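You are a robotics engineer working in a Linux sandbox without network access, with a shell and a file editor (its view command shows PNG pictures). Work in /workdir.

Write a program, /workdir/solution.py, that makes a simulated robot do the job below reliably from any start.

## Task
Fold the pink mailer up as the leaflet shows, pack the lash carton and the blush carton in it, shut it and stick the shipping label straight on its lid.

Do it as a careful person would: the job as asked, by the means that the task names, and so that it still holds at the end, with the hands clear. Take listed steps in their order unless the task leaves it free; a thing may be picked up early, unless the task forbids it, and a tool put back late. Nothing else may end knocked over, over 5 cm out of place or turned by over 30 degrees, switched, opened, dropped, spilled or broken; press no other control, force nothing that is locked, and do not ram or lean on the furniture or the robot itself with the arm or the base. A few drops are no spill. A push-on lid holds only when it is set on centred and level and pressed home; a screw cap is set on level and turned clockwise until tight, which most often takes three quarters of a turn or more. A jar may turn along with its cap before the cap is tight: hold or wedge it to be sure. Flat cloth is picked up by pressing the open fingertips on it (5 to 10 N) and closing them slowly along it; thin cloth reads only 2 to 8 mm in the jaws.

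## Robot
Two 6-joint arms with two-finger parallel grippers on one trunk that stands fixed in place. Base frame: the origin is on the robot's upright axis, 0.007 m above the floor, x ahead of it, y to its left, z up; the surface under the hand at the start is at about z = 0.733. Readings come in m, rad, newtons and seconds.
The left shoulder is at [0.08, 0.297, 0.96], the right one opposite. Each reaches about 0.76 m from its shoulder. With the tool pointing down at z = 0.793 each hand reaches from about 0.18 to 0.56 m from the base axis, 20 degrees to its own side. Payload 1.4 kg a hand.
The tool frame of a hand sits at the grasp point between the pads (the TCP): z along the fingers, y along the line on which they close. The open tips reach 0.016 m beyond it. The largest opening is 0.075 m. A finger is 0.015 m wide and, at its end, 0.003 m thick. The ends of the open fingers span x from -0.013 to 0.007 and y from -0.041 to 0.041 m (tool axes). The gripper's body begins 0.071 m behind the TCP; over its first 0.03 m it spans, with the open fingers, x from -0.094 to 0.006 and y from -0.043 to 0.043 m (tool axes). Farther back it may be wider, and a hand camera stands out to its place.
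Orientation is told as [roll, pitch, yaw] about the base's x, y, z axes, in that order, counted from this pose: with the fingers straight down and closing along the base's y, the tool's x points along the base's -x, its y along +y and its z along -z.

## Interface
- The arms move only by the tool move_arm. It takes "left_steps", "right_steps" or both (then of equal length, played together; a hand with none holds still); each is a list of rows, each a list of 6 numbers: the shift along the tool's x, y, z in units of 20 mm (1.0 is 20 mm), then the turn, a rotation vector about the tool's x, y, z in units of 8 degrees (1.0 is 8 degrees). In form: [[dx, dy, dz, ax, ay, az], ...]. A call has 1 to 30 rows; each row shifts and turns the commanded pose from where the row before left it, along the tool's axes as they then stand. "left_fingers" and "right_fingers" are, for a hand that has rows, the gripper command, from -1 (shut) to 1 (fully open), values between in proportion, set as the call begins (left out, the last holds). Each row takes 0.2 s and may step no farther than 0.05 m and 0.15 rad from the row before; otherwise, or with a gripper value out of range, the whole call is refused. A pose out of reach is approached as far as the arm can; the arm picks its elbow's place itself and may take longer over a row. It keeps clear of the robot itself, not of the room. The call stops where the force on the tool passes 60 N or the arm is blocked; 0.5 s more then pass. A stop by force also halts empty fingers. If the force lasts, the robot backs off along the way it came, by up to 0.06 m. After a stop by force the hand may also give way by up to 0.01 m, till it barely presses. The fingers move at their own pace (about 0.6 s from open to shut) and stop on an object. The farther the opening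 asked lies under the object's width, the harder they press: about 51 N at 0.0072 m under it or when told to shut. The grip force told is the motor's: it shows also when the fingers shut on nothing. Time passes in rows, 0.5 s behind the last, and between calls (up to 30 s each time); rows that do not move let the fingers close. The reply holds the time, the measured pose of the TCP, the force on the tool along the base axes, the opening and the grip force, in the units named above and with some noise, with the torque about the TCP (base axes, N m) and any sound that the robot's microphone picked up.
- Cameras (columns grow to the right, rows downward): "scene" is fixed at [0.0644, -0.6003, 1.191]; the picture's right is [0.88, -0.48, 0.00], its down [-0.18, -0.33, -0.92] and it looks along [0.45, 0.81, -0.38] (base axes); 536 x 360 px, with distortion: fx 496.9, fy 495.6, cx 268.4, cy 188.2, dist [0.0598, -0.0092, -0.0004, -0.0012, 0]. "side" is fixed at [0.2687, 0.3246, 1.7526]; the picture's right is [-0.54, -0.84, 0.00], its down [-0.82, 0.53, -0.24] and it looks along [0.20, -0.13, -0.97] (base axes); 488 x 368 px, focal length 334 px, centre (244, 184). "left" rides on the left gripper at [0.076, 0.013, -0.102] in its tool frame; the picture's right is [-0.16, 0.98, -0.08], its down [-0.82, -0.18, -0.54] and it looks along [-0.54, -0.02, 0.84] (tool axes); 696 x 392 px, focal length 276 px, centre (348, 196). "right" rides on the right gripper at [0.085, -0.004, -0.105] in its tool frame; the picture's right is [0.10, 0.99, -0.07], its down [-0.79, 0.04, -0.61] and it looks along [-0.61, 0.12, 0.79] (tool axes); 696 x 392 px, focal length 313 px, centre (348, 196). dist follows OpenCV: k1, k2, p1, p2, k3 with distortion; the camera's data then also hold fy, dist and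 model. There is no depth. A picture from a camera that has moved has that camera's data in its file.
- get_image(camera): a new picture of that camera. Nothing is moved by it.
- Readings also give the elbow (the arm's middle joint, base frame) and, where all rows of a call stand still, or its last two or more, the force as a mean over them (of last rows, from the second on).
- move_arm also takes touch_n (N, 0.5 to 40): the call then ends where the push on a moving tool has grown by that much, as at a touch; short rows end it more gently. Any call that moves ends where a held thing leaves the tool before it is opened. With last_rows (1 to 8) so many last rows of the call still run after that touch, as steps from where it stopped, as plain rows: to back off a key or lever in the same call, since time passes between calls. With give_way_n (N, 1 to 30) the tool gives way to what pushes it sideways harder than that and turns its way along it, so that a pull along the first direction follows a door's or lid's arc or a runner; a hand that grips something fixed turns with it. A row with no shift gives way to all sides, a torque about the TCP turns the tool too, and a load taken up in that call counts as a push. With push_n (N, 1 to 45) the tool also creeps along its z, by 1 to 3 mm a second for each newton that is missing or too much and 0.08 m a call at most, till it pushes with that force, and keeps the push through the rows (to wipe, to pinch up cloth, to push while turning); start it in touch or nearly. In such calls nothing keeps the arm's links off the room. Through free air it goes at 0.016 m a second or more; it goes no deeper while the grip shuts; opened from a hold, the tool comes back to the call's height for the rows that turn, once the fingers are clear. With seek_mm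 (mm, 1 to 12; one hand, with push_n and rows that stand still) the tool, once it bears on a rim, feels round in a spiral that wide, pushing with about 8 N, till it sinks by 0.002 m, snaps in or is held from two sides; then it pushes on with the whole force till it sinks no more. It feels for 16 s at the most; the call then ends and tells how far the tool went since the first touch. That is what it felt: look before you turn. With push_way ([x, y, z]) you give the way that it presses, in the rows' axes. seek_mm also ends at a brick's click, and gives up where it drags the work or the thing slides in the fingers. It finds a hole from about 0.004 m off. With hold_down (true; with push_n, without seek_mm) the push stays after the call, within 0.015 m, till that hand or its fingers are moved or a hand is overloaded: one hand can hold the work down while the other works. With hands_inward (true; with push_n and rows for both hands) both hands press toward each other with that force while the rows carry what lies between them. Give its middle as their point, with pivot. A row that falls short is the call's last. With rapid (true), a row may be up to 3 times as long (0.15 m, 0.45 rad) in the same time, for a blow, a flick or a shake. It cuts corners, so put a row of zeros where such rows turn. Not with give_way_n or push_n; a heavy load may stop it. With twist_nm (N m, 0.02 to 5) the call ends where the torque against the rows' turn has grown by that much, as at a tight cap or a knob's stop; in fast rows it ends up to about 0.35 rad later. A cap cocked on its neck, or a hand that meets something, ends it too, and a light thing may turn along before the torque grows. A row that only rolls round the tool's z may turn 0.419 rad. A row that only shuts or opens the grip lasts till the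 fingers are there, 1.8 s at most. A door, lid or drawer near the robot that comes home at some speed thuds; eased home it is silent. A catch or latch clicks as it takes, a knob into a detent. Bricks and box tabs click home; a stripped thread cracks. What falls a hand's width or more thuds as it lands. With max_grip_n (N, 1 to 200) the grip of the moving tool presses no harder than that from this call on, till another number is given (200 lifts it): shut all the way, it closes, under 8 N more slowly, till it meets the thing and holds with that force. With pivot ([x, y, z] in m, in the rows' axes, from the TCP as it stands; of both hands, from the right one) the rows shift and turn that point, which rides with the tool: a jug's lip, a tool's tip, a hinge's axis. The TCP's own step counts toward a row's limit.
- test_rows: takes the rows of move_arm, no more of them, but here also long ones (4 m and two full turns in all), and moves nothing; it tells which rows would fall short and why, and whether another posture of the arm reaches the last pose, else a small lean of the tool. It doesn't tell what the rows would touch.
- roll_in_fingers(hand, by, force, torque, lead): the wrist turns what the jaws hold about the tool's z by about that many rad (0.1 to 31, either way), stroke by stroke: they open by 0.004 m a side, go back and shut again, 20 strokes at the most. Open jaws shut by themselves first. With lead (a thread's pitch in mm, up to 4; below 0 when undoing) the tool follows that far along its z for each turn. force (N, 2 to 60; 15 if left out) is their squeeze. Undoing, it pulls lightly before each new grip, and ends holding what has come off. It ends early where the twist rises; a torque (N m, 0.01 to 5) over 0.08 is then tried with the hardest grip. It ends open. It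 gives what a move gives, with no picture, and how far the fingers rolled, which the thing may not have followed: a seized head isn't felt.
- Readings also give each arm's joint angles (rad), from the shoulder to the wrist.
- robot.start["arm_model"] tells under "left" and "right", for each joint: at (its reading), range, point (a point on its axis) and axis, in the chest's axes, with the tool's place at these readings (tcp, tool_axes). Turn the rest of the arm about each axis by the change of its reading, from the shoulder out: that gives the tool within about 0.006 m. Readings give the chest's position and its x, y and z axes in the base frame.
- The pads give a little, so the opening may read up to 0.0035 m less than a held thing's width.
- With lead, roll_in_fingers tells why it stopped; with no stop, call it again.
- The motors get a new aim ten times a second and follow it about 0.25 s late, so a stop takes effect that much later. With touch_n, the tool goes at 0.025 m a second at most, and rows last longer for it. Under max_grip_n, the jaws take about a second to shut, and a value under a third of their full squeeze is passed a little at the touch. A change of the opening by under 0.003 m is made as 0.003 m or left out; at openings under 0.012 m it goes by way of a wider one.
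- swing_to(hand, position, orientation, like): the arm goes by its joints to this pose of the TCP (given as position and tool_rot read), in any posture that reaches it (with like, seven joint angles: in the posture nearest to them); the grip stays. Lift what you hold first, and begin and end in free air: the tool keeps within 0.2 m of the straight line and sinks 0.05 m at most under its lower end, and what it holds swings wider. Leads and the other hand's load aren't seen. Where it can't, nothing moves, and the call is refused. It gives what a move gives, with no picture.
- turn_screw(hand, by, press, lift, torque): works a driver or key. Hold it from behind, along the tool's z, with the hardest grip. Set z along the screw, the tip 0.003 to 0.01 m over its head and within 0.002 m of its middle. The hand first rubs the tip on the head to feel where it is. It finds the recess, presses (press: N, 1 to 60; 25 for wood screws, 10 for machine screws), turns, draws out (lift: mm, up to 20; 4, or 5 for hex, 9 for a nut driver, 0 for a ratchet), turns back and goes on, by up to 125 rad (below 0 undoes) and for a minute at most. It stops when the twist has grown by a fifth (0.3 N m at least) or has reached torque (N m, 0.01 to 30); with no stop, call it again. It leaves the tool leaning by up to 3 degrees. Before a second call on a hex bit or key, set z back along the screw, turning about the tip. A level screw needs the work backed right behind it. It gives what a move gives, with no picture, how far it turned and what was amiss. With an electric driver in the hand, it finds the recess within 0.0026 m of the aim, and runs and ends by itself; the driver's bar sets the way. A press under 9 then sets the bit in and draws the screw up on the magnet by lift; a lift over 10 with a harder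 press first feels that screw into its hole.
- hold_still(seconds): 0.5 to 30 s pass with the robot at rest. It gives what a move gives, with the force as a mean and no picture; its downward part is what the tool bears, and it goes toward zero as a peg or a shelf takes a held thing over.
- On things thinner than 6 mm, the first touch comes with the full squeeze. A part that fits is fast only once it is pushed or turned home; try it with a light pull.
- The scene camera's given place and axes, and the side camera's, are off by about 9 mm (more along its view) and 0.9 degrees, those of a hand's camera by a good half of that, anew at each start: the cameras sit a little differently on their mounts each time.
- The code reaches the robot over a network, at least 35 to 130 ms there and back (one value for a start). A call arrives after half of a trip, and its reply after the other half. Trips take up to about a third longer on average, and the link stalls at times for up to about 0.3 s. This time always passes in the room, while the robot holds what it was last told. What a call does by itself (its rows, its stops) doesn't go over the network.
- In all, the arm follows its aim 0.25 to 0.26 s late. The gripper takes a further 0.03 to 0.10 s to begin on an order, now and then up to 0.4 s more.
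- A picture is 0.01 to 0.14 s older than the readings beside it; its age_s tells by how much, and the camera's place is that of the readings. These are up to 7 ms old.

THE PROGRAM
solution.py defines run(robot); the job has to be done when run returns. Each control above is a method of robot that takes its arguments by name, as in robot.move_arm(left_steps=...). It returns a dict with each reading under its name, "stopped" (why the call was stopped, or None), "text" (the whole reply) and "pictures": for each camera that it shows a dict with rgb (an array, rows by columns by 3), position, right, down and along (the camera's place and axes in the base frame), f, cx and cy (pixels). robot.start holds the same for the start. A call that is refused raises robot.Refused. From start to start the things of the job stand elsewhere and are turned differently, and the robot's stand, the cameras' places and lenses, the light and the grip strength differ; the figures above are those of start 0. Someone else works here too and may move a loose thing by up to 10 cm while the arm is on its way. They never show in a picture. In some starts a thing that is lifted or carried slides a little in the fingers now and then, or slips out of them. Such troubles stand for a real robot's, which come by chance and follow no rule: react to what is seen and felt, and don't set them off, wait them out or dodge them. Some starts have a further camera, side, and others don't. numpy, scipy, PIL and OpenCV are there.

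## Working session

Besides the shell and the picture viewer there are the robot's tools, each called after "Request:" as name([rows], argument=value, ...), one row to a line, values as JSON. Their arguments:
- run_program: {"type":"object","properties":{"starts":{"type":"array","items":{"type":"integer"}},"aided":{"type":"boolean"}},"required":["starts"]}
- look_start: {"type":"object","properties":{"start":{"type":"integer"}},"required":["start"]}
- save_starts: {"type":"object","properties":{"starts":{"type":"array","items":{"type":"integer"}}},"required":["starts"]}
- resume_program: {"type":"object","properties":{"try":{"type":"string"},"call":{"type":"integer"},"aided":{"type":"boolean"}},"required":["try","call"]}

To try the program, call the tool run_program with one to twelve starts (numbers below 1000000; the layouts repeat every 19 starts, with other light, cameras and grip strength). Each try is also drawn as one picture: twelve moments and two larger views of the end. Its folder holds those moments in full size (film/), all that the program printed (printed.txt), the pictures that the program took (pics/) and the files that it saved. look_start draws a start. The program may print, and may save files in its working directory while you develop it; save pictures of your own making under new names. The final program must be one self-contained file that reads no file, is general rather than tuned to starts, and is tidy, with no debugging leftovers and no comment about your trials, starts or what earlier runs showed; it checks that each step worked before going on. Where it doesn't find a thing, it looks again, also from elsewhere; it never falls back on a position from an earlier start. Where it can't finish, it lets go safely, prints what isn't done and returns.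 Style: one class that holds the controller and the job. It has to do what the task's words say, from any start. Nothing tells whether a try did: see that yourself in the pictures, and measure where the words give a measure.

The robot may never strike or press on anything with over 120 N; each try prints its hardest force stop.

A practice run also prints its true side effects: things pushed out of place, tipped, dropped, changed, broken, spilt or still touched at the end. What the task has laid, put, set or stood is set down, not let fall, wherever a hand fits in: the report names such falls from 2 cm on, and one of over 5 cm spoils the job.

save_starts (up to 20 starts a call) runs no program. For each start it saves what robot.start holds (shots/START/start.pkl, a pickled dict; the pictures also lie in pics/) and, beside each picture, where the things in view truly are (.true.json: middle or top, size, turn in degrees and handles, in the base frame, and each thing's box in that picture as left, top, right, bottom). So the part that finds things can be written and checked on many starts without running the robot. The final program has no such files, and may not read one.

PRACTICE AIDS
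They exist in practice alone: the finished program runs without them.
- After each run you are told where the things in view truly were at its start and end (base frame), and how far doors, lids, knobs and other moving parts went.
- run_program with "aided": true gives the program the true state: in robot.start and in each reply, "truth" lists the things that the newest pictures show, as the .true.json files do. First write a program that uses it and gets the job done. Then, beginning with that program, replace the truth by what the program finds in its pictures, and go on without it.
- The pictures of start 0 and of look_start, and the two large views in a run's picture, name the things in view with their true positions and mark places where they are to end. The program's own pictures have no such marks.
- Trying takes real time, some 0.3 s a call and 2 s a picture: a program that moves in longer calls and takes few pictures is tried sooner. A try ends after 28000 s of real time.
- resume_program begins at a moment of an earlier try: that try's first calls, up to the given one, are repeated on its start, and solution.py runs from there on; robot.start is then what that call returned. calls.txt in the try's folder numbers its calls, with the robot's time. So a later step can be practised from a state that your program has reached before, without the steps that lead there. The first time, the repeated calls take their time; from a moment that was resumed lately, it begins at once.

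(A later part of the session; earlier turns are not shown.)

Request:
run_program(starts=[9], aided=true)

```text
start 9: the program ran to its end; ended at 64 s after 54 calls; force stops 0; side effects: order box is still touched; picture: runs/008_start9/film.png
truly, at the start (base frame, m): pink mailer middle [0.439, 0.037, 0.74], turned -90.0 degrees; lash carton middle [0.579, 0.375, 0.748], turned 176.0 degrees; pink mailer inside top [0.443, 0.037, 0.742], turned -90.0 degrees; blush carton middle [0.628, 0.262, 0.748], turned -131.0 degrees; shipping label middle [0.562, -0.211, 0.814], turned -124.0 degrees; pink mailer right front ear middle [0.353, -0.083, 0.74], turned to -0.0 degrees (shut 90.0, open 0.0); pink mailer right outer wall middle [0.44, -0.093, 0.74], turned to -0.0 degrees (shut 90.0, open 0.0); pink mailer right wall top middle [0.44, -0.128, 0.74], turned to 0.0 degrees (shut 90.0, open 0.0); pink mailer right inner wall middle [0.44, -0.162, 0.74], turned to 0.0 degrees (shut 90.0, open 0.0); pink mailer front wall middle [0.352, 0.037, 0.74], turned to 0.0 degrees (shut 90.0, open 0.0); pink mailer right back ear middle [0.526, -0.083, 0.74], turned to 0.0 degrees (shut 90.0, open 0.0); pink mailer back wall middle [0.528, 0.037, 0.74], turned to -0.0 degrees (shut 90.0, open 0.0); pink mailer left front ear middle [0.353, 0.157, 0.74], turned to -0.0 degrees (shut 90.0, open 0.0); label feeder middle [0.596, -0.234, 0.776], turned -124.0 degrees; pink mailer left outer wall middle [0.439, 0.167, 0.74], turned to -0.0 degrees (shut 90.0, open 0.0); pink mailer right lid wing middle [0.614, -0.073, 0.74], turned to 0.0 degrees (shut 90.0, open 0.0)
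truly, at the end (base frame, m): pink mailer middle [0.443, 0.037, 0.74], turned -88.0 degrees; lash carton middle [0.579, 0.375, 0.748], turned 176.0 degrees; pink mailer inside top [0.447, 0.037, 0.742], turned -88.0 degrees; blush carton middle [0.628, 0.262, 0.748], turned -131.0 degrees; shipping label middle [0.562, -0.211, 0.814], turned -124.0 degrees; pink mailer left outer wall middle [0.438, 0.167, 0.741], turned to 0.0 degrees (shut 90.0, open 0.0); pink mailer left wall top middle [0.437, 0.202, 0.741], turned to -0.0 degrees (shut 90.0, open 0.0); pink mailer left back ear middle [0.525, 0.16, 0.741], turned to 0.0 degrees (shut 90.0, open 0.0); pink mailer right front ear middle [0.361, -0.086, 0.741], turned to 0.0 degrees (shut 90.0, open 0.0); pink mailer left front ear middle [0.352, 0.154, 0.741], turned to 0.0 degrees (shut 90.0, open 0.0); pink mailer front wall middle [0.356, 0.034, 0.741], turned to 0.6 degrees (shut 90.0, open 0.0); pink mailer left inner wall middle [0.436, 0.236, 0.741], turned to -0.0 degrees (shut 90.0, open 0.0); pink mailer back wall middle [0.531, 0.04, 0.74], turned to -0.0 degrees (shut 90.0, open 0.0); pink mailer right outer wall middle [0.448, -0.093, 0.741], turned to 0.0 degrees (shut 90.0, open 0.0); pink mailer right wall top middle [0.45, -0.128, 0.741], turned to 0.0 degrees (shut 90.0, open 0.0); pink mailer left lid wing middle [0.614, 0.154, 0.741], turned to 0.0 degrees (shut 90.0, open 0.0)
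truly, parts that move: pink mailer right front ear turns from 90 (shut) to 0 (open) degrees: -0 at the start, -0 to -0 on the way, 0 at the end; pink mailer right outer wall turns from 90 (shut) to 0 (open) degrees: -0 at the start, -0 to -0 on the way, 0 at the end; pink mailer right wall top turns from 90 (shut) to 0 (open) degrees: 0 at the start, 0 to 0 on the way, 0 at the end; pink mailer right inner wall turns from 90 (shut) to 0 (open) degrees: 0 at the start, 0 to 0 on the way, 0 at the end; pink mailer front wall turns from 90 (shut) to 0 (open) degrees: 0 at the start, 0 to 0.6 on the way, 0.6 at the end; pink mailer right back ear turns from 90 (shut) to 0 (open) degrees: 0 at the start, 0 to 0 on the way, 0 at the end; pink mailer back wall turns from 90 (shut) to 0 (open) degrees: -0 at the start, -0 to -0 on the way, -0 at the end; pink mailer left front ear turns from 90 (shut) to 0 (open) degrees: -0 at the start, -0 to -0 on the way, 0 at the end
```

```bash
/workdir/last.sh
```

```text
## runs/008_start9
[7, 7] 0.5340511110472331 [ 0.1 -0.3  0.6  0.7  0.4  1.  -0.1  0.1 -0.9 -0.1 -0.1 -0.2  0.3  0.6 -0.2  0.8 -0.4 -0.5 -0.5  0.4  0.1  0.9  0.2  0.2 -0.  -0.1 -1.1  0.1  0.1  0.2 -0.9 -0.2 -1.3 -0.1  0.  -0.3] [-7.6 -0.5 -0.4]
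== state 23 cal
[27 29.9] l[-70 -0 9] F[-0 0 -0] w0.0 box[0 0 0] -0 
[28 31.4] l[-70 -1 1] F[-2 -1 15] w0.0 box[0 0 0] -0 
[32 37.8] r[ 55 -136  9] F[-1 1 0] w0.0 box[0 0 0] -0 
[33 38.8] r[ 56 -136  1] F[ 1 -1 2] w0.0 box[0 0 0] -0 
[34 39.7] in r[ 58 -132  1] F[ 2 -10 1] w0.0 box[0 0 0] -0 
[35 40.7] 7 r[ 58 -132  2] F[-2 -3 -0] w0.0 box[0 0 0] -0 
[36 41.8] 13 r[ 57 -114 11] F[-2 0 0] w0.0 box[0 0 0] -0 
[37 42.8] 20 r[ 57 -106 19] F[-0 0 -1] w0.0 box[0 0 0] -0 
[38 43.8] free r[ 56 -132 24] F[-1 1 -1] w0.0 box[0 0 0] -0 
[39 44.9] r[ 55 -130  4] F[ 2 -1 7] w0.0 box[0 0 0] -0 
[40 45.9] in r[ 58 -117  5] F[ 3 -5 2] w0.0 box[0 3 0] 1 
[41 47.0] 13 r[ 56 -110 13] F[ 3 -6 1] w0.0 box[0 3 0] 1 
[42 48.0] 27 r[ 58 -104 23] F[ 3 -4 1] w0.0 box[0 3 0] 1 
[43 49.0] 40 r[ 60 -99 33] F[ 1 -1 -0] w0.0 box[0 3 0] 1 
[44 50.0] free r[ 56 -118 47] F[-2 3 -1] w0.0 box[0 3 0] 1 
[45 51.7] r[ 57 -131  4] F[ 2 -1 6] w0.0 box[0 3 0] 1 
[46 52.8] in r[ 59 -115  5] F[-2 1 0] w0.0 box[0 4 0] 2 
[47 54.0] 20 r[ 56 -106 18] F[ 2 -4 0] w0.0 box[0 4 0] 2 
[48 55.2] 40 r[ 58 -96 35] F[ 1 -0 -1] w0.0 box[0 4 0] 2 
[49 56.4] 60 r[ 60 -84 49] F[ 3 -5 0] w0.0 box[0 4 0] 2 
[50 57.5] free r[ 56 -94 67] F[-2 5 -2] w0.0 box[0 4 0] 2 
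[53 63.5] box[0 4 0] 2 
right hand would fall short: row 7, 8, 9, 10, 11, 12 (row 7: the arm would meet the other arm; short by 0.018 m and 0.0 rad; no clear posture reaches the last pose from here)
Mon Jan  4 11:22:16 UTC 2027
```

```bash
cd /workdir; cat >> dev/devlib.py <<'E'
def replay(run):
    """job (from the run's or its parent's kept state) and its views"""
    import glob
    L=pickle.load(open(run+'/log.pkl','rb')); fs=sorted(glob.glob(run+'/state_*.pkl'),key=lambda f:int(f.split('state_')[1].split('_')[0]))
    first=open(run+'/out.txt').readline()
    if first.startswith('resumed'): fs=[first.split()[1]]
    j=MailerJob.__new__(MailerJob); j.__dict__.update(pickle.load(open(fs[0],'rb'))[2]); V=[]; T={}
    for name,k,r,st in L:
        if 'left_position' in r: j.reading=r
        if st: j.__dict__.update(pickle.loads(st))
        fresh={t['name']:t for t in r.get('truth') or []}; T={**T,**fresh}
        if name=='get_image':
            c=k['camera']; v=dict(r['pictures'][c],name=c,n=r['n'],T=T,fresh=fresh,reading=j.reading,box=j.box,angles=getattr(j,'angles',None)); v['rgb']=cv2.imdecode(v['rgb'],1)
            if c in SIDE: v.update(joints=j.read_joints(c),eye=j.tool(c)@j.mount[c])
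            else: v['eye']=j.fixed_eye[c]
            V.append(v)
    return j,V,L
E
./build.sh dev/e5.py; cat > t6.py <<'E'
from lib import *
from mont import mont
j,V,L=replay('runs/008_start9'); ims=[]
for v in V:
    if v['name'] in SIDE:
        B=j.gauge@true_box(v['T']); tr=j.trace_blank(v,B); h=v['name']; j.reading=v['reading']
        a=tr[0]@invert(j.mount[h])@pose(TIP); b=invert(B)@j.tip(h); print(v['n'],h,a[:3,3],(a-b)[:3,3],(j.tool(h)-j.read_tool(h))[:3,3])
v=V[-1]; im=v['rgb'][...,::-1].copy()
for p in project(v,carry(B,np.c_[OUTLINE,OUTLINE[:,0]*0+2.7]))[0]: cv2.circle(im,tuple(p.clip(-999,999).astype(int)),2,(255,0,0),-1)
for p in project(v,carry(j.tool('right'),[[6.3,0,15.5]]))[0]: cv2.circle(im,tuple(p.astype(int)),2,(0,0,255),-1)
mont('v/a.png',3,600,[im,V[-2]['rgb'][...,::-1].copy(),sorted(__import__('glob').glob('runs/008_start9/film/*'))[7]])
E
python3 t6.py
```

```text
3 left [-166.6 -160.6  201.2] [-0.7 -0.6 -1.6] [-7.   1.6  0.6]
4 right [ 180.5 -156.4  198.3] [-0.2 -0.8 -1.7] [-5.2 -5.2  1. ]
6 left [-191.6 -111.1  134.9] [-0.1  0.4  0.2] [-7.3 -1.   1.6]
7 right [ 208.7 -108.5  132.2] [-0.5  0.   0.9] [-6.7 -2.6  0.2]
9 left [-224.7  -43.3  139.7] [ 0.9 -1.   0.2] [-10.8   1.3  -1.2]
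10 right [240.2 -40.1 137.4] [ 0.4 -0.   0.6] [-7.9 -3.5 -2.2]
12 left [-228.4   28.7  132.3] [-0.4 -0.1 -0.1] [-10.3   4.3  -2.7]
13 right [242.7  30.5 130.6] [-0.  -0.3  0.7] [-6.7 -5.3 -3.8]
15 left [-224.8  -71.   162.1] [ 1.  -0.6 -0.3] [-8.7  1.8  1.1]
16 right [240.2 -68.9 159.6] [-1.5 -0.5 -0.7] [-5.9 -4.3  0.3]
18 left [-147.   -39.8  137.8] [-1.   0.6 -0. ] [-9.6  1.1 -3.8]
19 right [164.1 -39.2 134.4] [ 1.1  0.7 -0.3] [-8.7 -5.7 -6. ]
21 left [-154.5 -137.1  132.7] [-0.4  0.1 -0.6] [-5.4 -0.   0.9]
22 right [ 170.9 -137.9  132. ] [-0.   0.5 -0.2] [-6.1 -3.5  0.7]
52 right [ 58.6 -97.8  64.7] [ 5.5  1.7 -2. ] [-5.  -7.2 -1.5]
```

View /workdir/v/a.png

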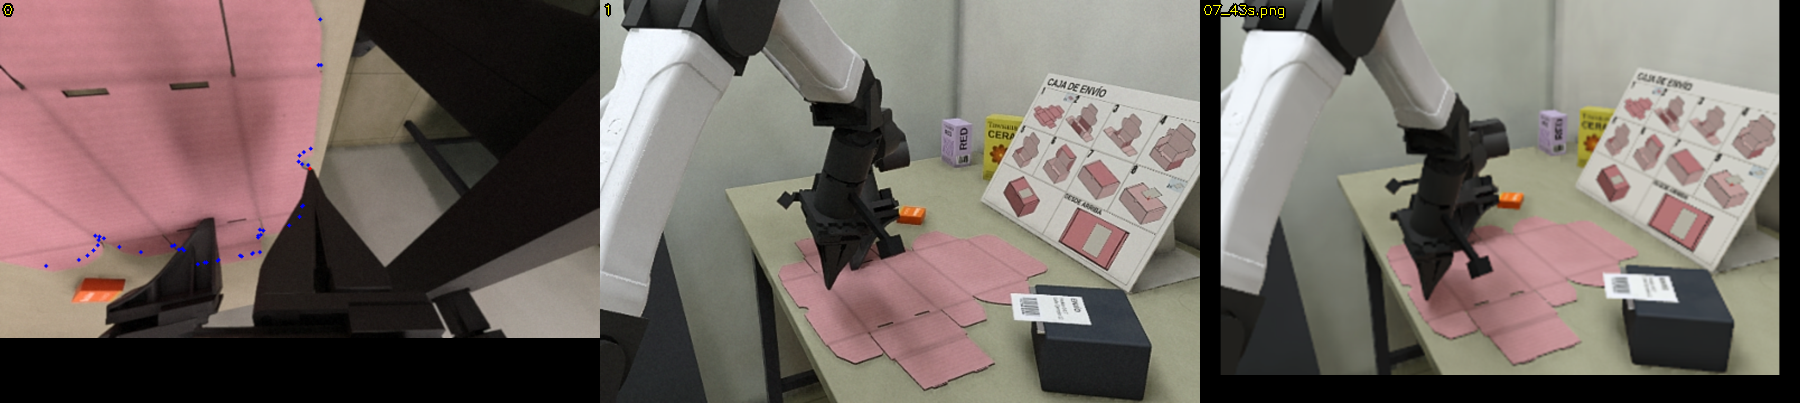

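```bash
cd /workdir && ls -la && wc -l src/* dev/*
```

```text
total 152
drwxr-xr-x 10 agent agent  4096 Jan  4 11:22 .
drwxr-xr-x 22 root  root   4096 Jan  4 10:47 ..
drwxr-xr-x  2 agent agent  4096 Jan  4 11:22 __pycache__
-rwxr-xr-x  1 agent agent   258 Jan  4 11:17 build.sh
drwxr-xr-x  2 agent agent  4096 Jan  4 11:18 dev
-rw-r--r--  1 agent agent  1127 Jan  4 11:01 geo.py
-rw-r--r--  1 agent agent  1042 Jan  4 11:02 kin_t.py
-rwxr-xr-x  1 agent agent   129 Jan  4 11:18 last.sh
-rw-r--r--  1 agent agent 28395 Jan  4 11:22 lib.py
-rw-r--r--  1 agent agent   909 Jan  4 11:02 mont.py
drwxr-xr-x  2 agent agent  4096 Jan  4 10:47 pics
drwxr-xr-x 10 agent agent  4096 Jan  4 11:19 runs
drwxr-xr-x 21 agent agent  4096 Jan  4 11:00 shots
-rw-r--r--  1 agent agent 30027 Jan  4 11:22 solution.py
drwxr-xr-x  2 agent agent  4096 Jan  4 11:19 src
drwxr-xr-x  3 agent agent  4096 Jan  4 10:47 start0
-rw-r--r--  1 agent agent  2074 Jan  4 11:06 t1.py
-rw-r--r--  1 agent agent  1572 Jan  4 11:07 t2.py
-rw-r--r--  1 agent agent  1561 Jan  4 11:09 t3.py
-rw-r--r--  1 agent agent  1318 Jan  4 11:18 t4.py
-rw-r--r--  1 agent agent  1064 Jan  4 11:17 t5.py
-rw-r--r--  1 agent agent   752 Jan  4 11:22 t6.py
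-rw-r--r--  1 agent agent   689 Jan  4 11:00 tab.py
drwxr-xr-x  2 agent agent  4096 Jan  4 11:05 v
  215 src/a_head.py
  120 src/b_core.py
  147 src/c_calib.py
   58 dev/base0.py
   76 dev/devlib.py
   15 dev/e1.py
   20 dev/e2.py
   37 dev/e3.py
   29 dev/e4.py
   27 dev/e5.py
   29 dev/kin.py
    1 dev/none.py
   57 dev/vis0.py
  831 total
```

```bash
cd /workdir && cat src/a_head.py src/b_core.py
```

```text
"""Folds a roll-end mailer with two arms, packs two cartons in it, shuts it and labels it.

Lengths are in mm, forces in N and angles in rad unless a name or comment says degrees.
A pose is a 4x4 matrix. The mailer's frame lies on the table under the middle of its floor,
with x toward a side wall, y toward the lid and z up.
"""
import cv2
import numpy as np
from scipy import ndimage
from scipy.optimize import least_squares
from scipy.spatial.transform import Rotation

DEG = np.pi / 180
SIDE = {"left": 1, "right": -1}
OTHER = {"left": "right", "right": "left"}

# The arm: each joint's axis, the link behind it, its range and its stiffness in N mm / rad.
AXES = (2, 1, 1, 1, 0, 2)
LINKS = np.array([[20, 0, 0], [0, 0, 264], [245, 0, 60], [0, 0, -74], [0, 0, 0], [-44, 0, -166.3]])
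LOW = np.array([-2.58, -1.536, -1.536, -3.107, -1.536, -2.059])
HIGH = np.array([2.58, 2.059, 1.483, -0.035, 1.536, 2.059])
STIFFNESS = np.array([75, 70, 70, 34, 14, 10]) * 1e3
DOWN = np.diag([-1.0, 1.0, -1.0])
TIP = np.array([0.0, 0.0, 16.0])
BASE = np.eye(4)

# Poses of the left hand for calibrating on the blank: x, y, height over the table, roll, pitch, yaw.
SURVEY = ((280, 170, 200, 0, 6, -20), (330, 200, 130, -30, 0, -10), (400, 230, 140, 0, -20, -80),
          (470, 230, 130, 15, 15, -105), (370, 230, 160, -5, 5, -65), (400, 150, 140, -20, -25, 10),
          (300, 160, 130, -10, 18, 25))

# The mailer's die cut.
CARD = 2.7
HALF_OUTLINE = np.array([
    (12, -119.5), (95, -119.5), (95, -117.5), (123, -115.5), (147, -101.5), (147, -62.5), (144, -58),
    (161.3, -58), (161.3, -53.6), (168, -53.6), (229, -51.3), (229, -40), (231.5, -38), (231.5, -20),
    (229, -18), (229, 18), (231.5, 20), (231.5, 38), (229, 40), (229, 51.3), (168, 53.6), (161.3, 53.6),
    (161.3, 58), (144, 58), (147, 62.5), (147, 101.5), (123, 115.5), (95, 117.5), (91, 119.4), (87.2, 122),
    (98, 124.5), (110, 131.5), (121, 142.5), (131, 155), (140.3, 170), (140.3, 205), (87.2, 222.5),
    (87.2, 229.2), (82, 229.2), (82, 266), (80.5, 273.7), (76.1, 280.1), (69.7, 284.5), (62, 286)])
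OUTLINE = np.r_[HALF_OUTLINE, HALF_OUTLINE[::-1] * [-1, 1], [(-9, -113), (-4, -109), (4, -109), (9, -113)]]


def turn(axis, angle):
    """Rotation matrix about the x, y or z axis (0, 1, 2)."""
    c, s = np.cos(angle), np.sin(angle)
    i, j = (axis + 1) % 3, (axis + 2) % 3
    rot = np.eye(3)
    rot[i, i], rot[i, j], rot[j, i], rot[j, j] = c, -s, s, c
    return rot


def from_rotvec(vec):
    return cv2.Rodrigues(np.array(vec, float))[0]


def to_rotvec(rot):
    return Rotation.from_matrix(rot).as_rotvec()


def pose(place=(0, 0, 0), rot=None):
    out = np.eye(4)
    out[:3, 3] = place
    if rot is not None:
        out[:3, :3] = rot
    return out


def nudge(six):
    """The small pose given by a shift and a rotation vector."""
    return pose(six[:3], from_rotvec(six[3:]))


def level_pose(x, y, z, yaw):
    return pose((x, y, z), turn(2, yaw))


def yaw_of(frame):
    return np.arctan2(frame[1, 0], frame[0, 0])


def invert(frame):
    return pose(-frame[:3, :3].T @ frame[:3, 3], frame[:3, :3].T)


def carry(frame, points):
    return np.asarray(points, float) @ frame[:3, :3].T + frame[:3, 3]


def between(a, b, share):
    spin = to_rotvec(a[:3, :3].T @ b[:3, :3])
    return pose(a[:3, 3] + share * (b[:3, 3] - a[:3, 3]), a[:3, :3] @ from_rotvec(share * spin))


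def unit(vec):
    vec = np.asarray(vec, float)
    return vec / (np.linalg.norm(vec, axis=-1, keepdims=True) + 1e-12)


def wrap(angle, period=2 * np.pi):
    return (angle + period / 2) % period - period / 2


def hand_rot(roll, pitch, yaw):
    """A hand's orientation from angles in degrees, counted from fingers down and closing along y."""
    return turn(2, yaw * DEG) @ turn(1, pitch * DEG) @ turn(0, roll * DEG) @ DOWN


def spot(frame, place, rot, push=(0, 0, 0)):
    """A point of a path, given in a frame: the fingertips' pose and the force with which they push."""
    return frame @ pose(place, rot), frame[:3, :3] @ np.asarray(push, float)


def arm_frames(hand, joints):
    """The frames at the six joints, each turned by its joint, and then the tool's."""
    place, rot, frames = np.array([60.0, 300 * SIDE[hand], 960]), np.eye(3), []
    for axis, angle, link in zip(AXES, joints, LINKS):
        rot = rot @ turn(axis, angle)
        frames.append(pose(place, rot))
        place = place + rot @ link
    return frames + [pose(place, rot @ DOWN)]


def arm_joints(hand, tool):
    """The joint angles for a tool pose, and how far they are from their limits (below 0: out of reach)."""
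    rot = tool[:3, :3] @ DOWN
    wrist = tool[:3, 3] - rot @ LINKS[5] - [60, 300 * SIDE[hand], 960]
    yaw = np.arctan2(wrist[1], wrist[0])
    rest = turn(2, -yaw) @ rot
    pitch = np.arctan2(rest[0, 2], rest[2, 2])
    out, up = np.hypot(wrist[0], wrist[1]) - 20 + 74 * np.sin(pitch), wrist[2] + 74 * np.cos(pitch)
    span, upper, fore = np.hypot(out, up), 264, np.hypot(245, 60)
    shoulder = np.arctan2(out, up) - np.arccos(np.clip((upper**2 + span**2 - fore**2) / (2 * upper * span), -1, 1))
    elbow = np.arccos(np.clip((span**2 - upper**2 - fore**2) / (2 * upper * fore), -1, 1)) - np.arctan2(245, 60)
    joints = np.array([yaw, shoulder, elbow, pitch - shoulder - elbow,
                       -np.arcsin(np.clip(rest[1, 2], -1, 1)), np.arctan2(rest[1, 0], rest[1, 1])])
    return joints, min((joints - LOW).min(), (HIGH - joints).min(), (upper + fore - span) / 100)


def joint_torques(frames, point, force):
    """The torque about each joint of a force that acts at a point of the hand."""
    places = np.array([f[:3, 3] for f in frames[:6]])
    axes = np.array([f[:3, axis] for f, axis in zip(frames, AXES)])
    return np.cross(axes, point - places) @ force


def true_tool(hand, joints, errors):
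    """The tool's pose, given the joints' zero errors (6), the give of elbow and wrist (3) and a shift (3)."""
    frames = arm_frames(hand, joints)
    sag = joint_torques(frames, carry(frames[6], (-44, 0, -105)), np.array([0, 0, -0.011]))
    tool = arm_frames(hand, joints + errors[:6] + np.r_[0, 0, errors[6:9] * (sag[2:5] - [2.5, 0, 0]), 0])[6]
    tool[:3, 3] += errors[9:12]
    return tool


def camera_pose(picture):
    u, _, v = np.linalg.svd(np.array([picture["right"], picture["down"], picture["along"]]).T)
    return pose(1000 * np.asarray(picture["position"]), u @ v)


def project(view, points, eye=None):
    """Pixels (column, row) and depths of points in a view."""
    local = carry(invert(view["eye"] if eye is None else eye), points)
    depth = np.maximum(local[..., 2], 1)
    u, v = local[..., 0] / depth, local[..., 1] / depth
    if view.get("dist") is not None:
        k1, k2, p1, p2, k3 = view["dist"]
        r = np.minimum(u * u + v * v, 1)
        gain = 1 + r * (k1 + r * (k2 + r * k3))
        u, v = u * gain + 2 * p1 * u * v + p2 * (r + 2 * u * u), v * gain + p1 * (r + 2 * v * v) + 2 * p2 * u * v
    pixels = np.stack([view["f"] * u + view["cx"] - 0.5, view.get("fy", view["f"]) * v + view["cy"] - 0.5], -1)
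    return pixels, local[..., 2]


def in_view(view, pixels, depth, border=3):
    rows, cols = view["rgb"].shape[:2]
    return (depth > 15) & (pixels >= border).all(-1) & (pixels < [cols - 1 - border, rows - 1 - border]).all(-1)


def sample(image, pixels):
    """Interpolated values of an image at a 2-d array of pixels."""
    pixels = np.clip(pixels, -1e4, 1e4).astype(np.float32)
    return cv2.remap(image, pixels[..., 0], pixels[..., 1], cv2.INTER_LINEAR, borderMode=cv2.BORDER_REPLICATE)


def along_edges(corners, step, shortest=8):
    """Points spread along a closed polygon's longer edges, and the edges' directions there."""
    points, ways = [], []
    for a, b in zip(corners, np.roll(corners, -1, 0)):
        length = np.linalg.norm(b - a)
        if length >= shortest:
            count = max(1, int(length / step))
            points += [a + (b - a) * (i + 0.5) / count for i in range(count)]
            ways += [(b - a) / length] * count
    return np.array(points), np.array(ways)


def log_pink(rgb):
    """How pink each pixel is; neither brightness nor a colour cast changes the differences."""
    return np.log(cv2.GaussianBlur(rgb.astype(np.float32), (0, 0), 0.7) + 12) @ np.float32([1, -2, 1])


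def strongest_step(image, usable, pixels, normals, reach):
    """Where the image falls most steeply along each normal: offsets in pixels and heights of the steps."""
    offsets = np.arange(-reach - 3, reach + 3.01, 0.5)
    lines = pixels[:, None] + offsets[None, :, None] * normals[:, None]
    values, good = sample(image, lines), sample(usable.astype(np.float32), lines) > 0.5
    fall = 0.65 * (values[:, 4:-8] - values[:, 8:-4] + values[:, 5:-7] - values[:, 7:-5])
    index = np.arange(len(fall))
    best = (fall * (good[:, 12:] & good[:, :-12])).argmax(1).clip(1, fall.shape[1] - 2)
    before, peak, after = (fall[index, best + i] for i in (-1, 0, 1))
    fine = ((before - after) / (before + after - 2 * peak - 1e-9) / 4).clip(-0.5, 0.5)
    return offsets[6:-6][best] + fine, peak * (good[index, best] & good[index, best + 12])


class MailerJob:
    """The controller of both arms and the job that they do."""

    def __init__(self, robot):
        self.robot = robot
        self.reading = robot.start
        self.aim = {hand: self.read_tool(hand) for hand in SIDE}
        self.errors = {hand: np.zeros(12) for hand in SIDE}
        self.trim = {hand: np.zeros(6) for hand in SIDE}
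        self.goal = {hand: (self.aim[hand] @ pose(TIP), np.zeros(3)) for hand in SIDE}
        pictures = robot.start["pictures"]
        self.mount = {hand: invert(self.aim[hand]) @ camera_pose(pictures[hand]) for hand in SIDE}
        self.fixed_eye = {name: camera_pose(pictures[name]) for name in pictures if name not in SIDE}
        self.table = 740.0
        self.box = None
        self.heard = []

    # ---------------------------------------------------------------- readings

    def read_tool(self, hand):
        rot = Rotation.from_euler("xyz", self.reading[hand + "_tool_rot"]).as_matrix() @ DOWN
        return pose(1000 * np.asarray(self.reading[hand + "_position"]), rot)

    def read_joints(self, hand):
        return arm_joints(hand, self.read_tool(hand))[0]

    def tool(self, hand):
        return true_tool(hand, self.read_joints(hand), self.errors[hand])

    def tip(self, hand):
        """The pose of the point midway between the fingertips."""
        return self.tool(hand) @ pose(TIP)

    def opening(self, hand):
        return 1000 * self.reading[hand + "_gripper_width"]

    def force(self, hand):
        return np.asarray(self.reading[hand + "_wrist_force"], float)

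    def look(self, camera):
        view = dict(self.robot.get_image(camera=camera)["pictures"][camera], name=camera)
        if camera in SIDE:
            view.update(joints=self.read_joints(camera), eye=self.tool(camera) @ self.mount[camera])
        else:
            view.update(eye=self.fixed_eye[camera])
        return view

    # ---------------------------------------------------------------- motion

    def motor_joints(self, hand, tip):
        """The joint readings at which the fingertips truly have this pose."""
        wanted = tip @ pose(-TIP)
        target = arm_joints(hand, wanted)[0]
        joints = target
        for _ in range(2):
            joints = joints + target - arm_joints(hand, true_tool(hand, joints, self.errors[hand]))[0]
        return joints

    def command(self, hand, tip, push):
        """The tool pose to ask for, so that the soft arm has its fingertips at tip while they push with push."""
        joints = self.motor_joints(hand, tip)
        joints = joints + self.trim[hand] + joint_torques(arm_frames(hand, joints), tip[:3, 3], push) / STIFFNESS
        if arm_joints(hand, tip @ pose(-TIP))[1] < -0.05:
            raise RuntimeError(f"the {hand} hand can't reach {tip[:3, 3].round()}")
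        return arm_frames(hand, np.clip(joints, LOW + 0.04, HIGH - 0.04))[6]

    def move(self, fingers=None, speed=150, **paths):
        """Takes the hands together through lists of (fingertip pose, push), at most at speed in mm/s."""
        stops = {hand: [] for hand in paths}
        for index in range(max(map(len, paths.values()))):
            goals = {hand: path[min(index, len(path) - 1)] for hand, path in paths.items()}
            count = 1
            for hand, (tip, push) in goals.items():
                step = invert(self.goal[hand][0]) @ tip
                count = max(count, np.linalg.norm(step[:3, 3]) / (0.2 * speed),
                            np.linalg.norm(to_rotvec(step[:3, :3])) / 0.125,
                            np.linalg.norm(push - self.goal[hand][1]) / 6)
            count = int(np.ceil(count))
            for hand, (tip, push) in goals.items():
                start, load = self.goal[hand]
                stops[hand] += [self.command(hand, between(start, tip, i / count), load + (push - load) * i / count)
                                for i in range(1, count + 1)]
                self.goal[hand] = (tip, np.asarray(push, float))
        self.send(stops, {hand + "_fingers": width / 37.5 - 1 for hand, width in (fingers or {}).items()})

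    def send(self, stops, options):
        """Turns commanded tool poses into rows and plays them."""
        rows = {hand: [] for hand in stops}
        for aims in zip(*stops.values()):
            steps = [invert(self.aim[hand]) @ aim for hand, aim in zip(stops, aims)]
            count = int(max(max(np.linalg.norm(s[:3, 3]) / 48, np.linalg.norm(to_rotvec(s[:3, :3])) / 0.147)
                            for s in steps)) + 1
            for hand, aim, step in zip(stops, aims, steps):
                spin = to_rotvec(step[:3, :3]) / count
                rows[hand] += [np.r_[from_rotvec(-i * spin) @ step[:3, 3] / count / 20, spin / (8 * DEG)].tolist()
                               for i in range(count)]
                self.aim[hand] = aim
        for first in range(0, len(rows[hand]), 30):
            self.note(self.robot.move_arm(**{h + "_steps": r[first:first + 30] for h, r in rows.items()}, **options))
            if self.reading["stopped"] or "out of reach" in self.reading["text"]:
                for hand in stops:
                    self.aim[hand], self.goal[hand] = self.read_tool(hand), (self.tip(hand), np.zeros(3))
                    self.trim[hand] = np.zeros(6)
                raise RuntimeError(f"a move fell short ({self.reading['stopped'] or 'out of reach'})")

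    def note(self, reply):
        self.reading = reply
        self.heard += [line for line in reply["text"].splitlines() if "click" in line or "thud" in line]

    def settle(self, *hands, within=1.0):
        """In free air, corrects the commands for what friction and weight keep the hands from their goals."""
        for _ in range(3):
            off = [h for h in hands if np.linalg.norm(self.tip(h)[:3, 3] - self.goal[h][0][:3, 3]) > within]
            if not off:
                break
            for hand in off:
                miss = self.motor_joints(hand, self.goal[hand][0]) - self.read_joints(hand)
                self.trim[hand] = np.clip(self.trim[hand] + 0.8 * miss, -0.04, 0.04)
            self.move(**{hand: [self.goal[hand]] for hand in off})
```

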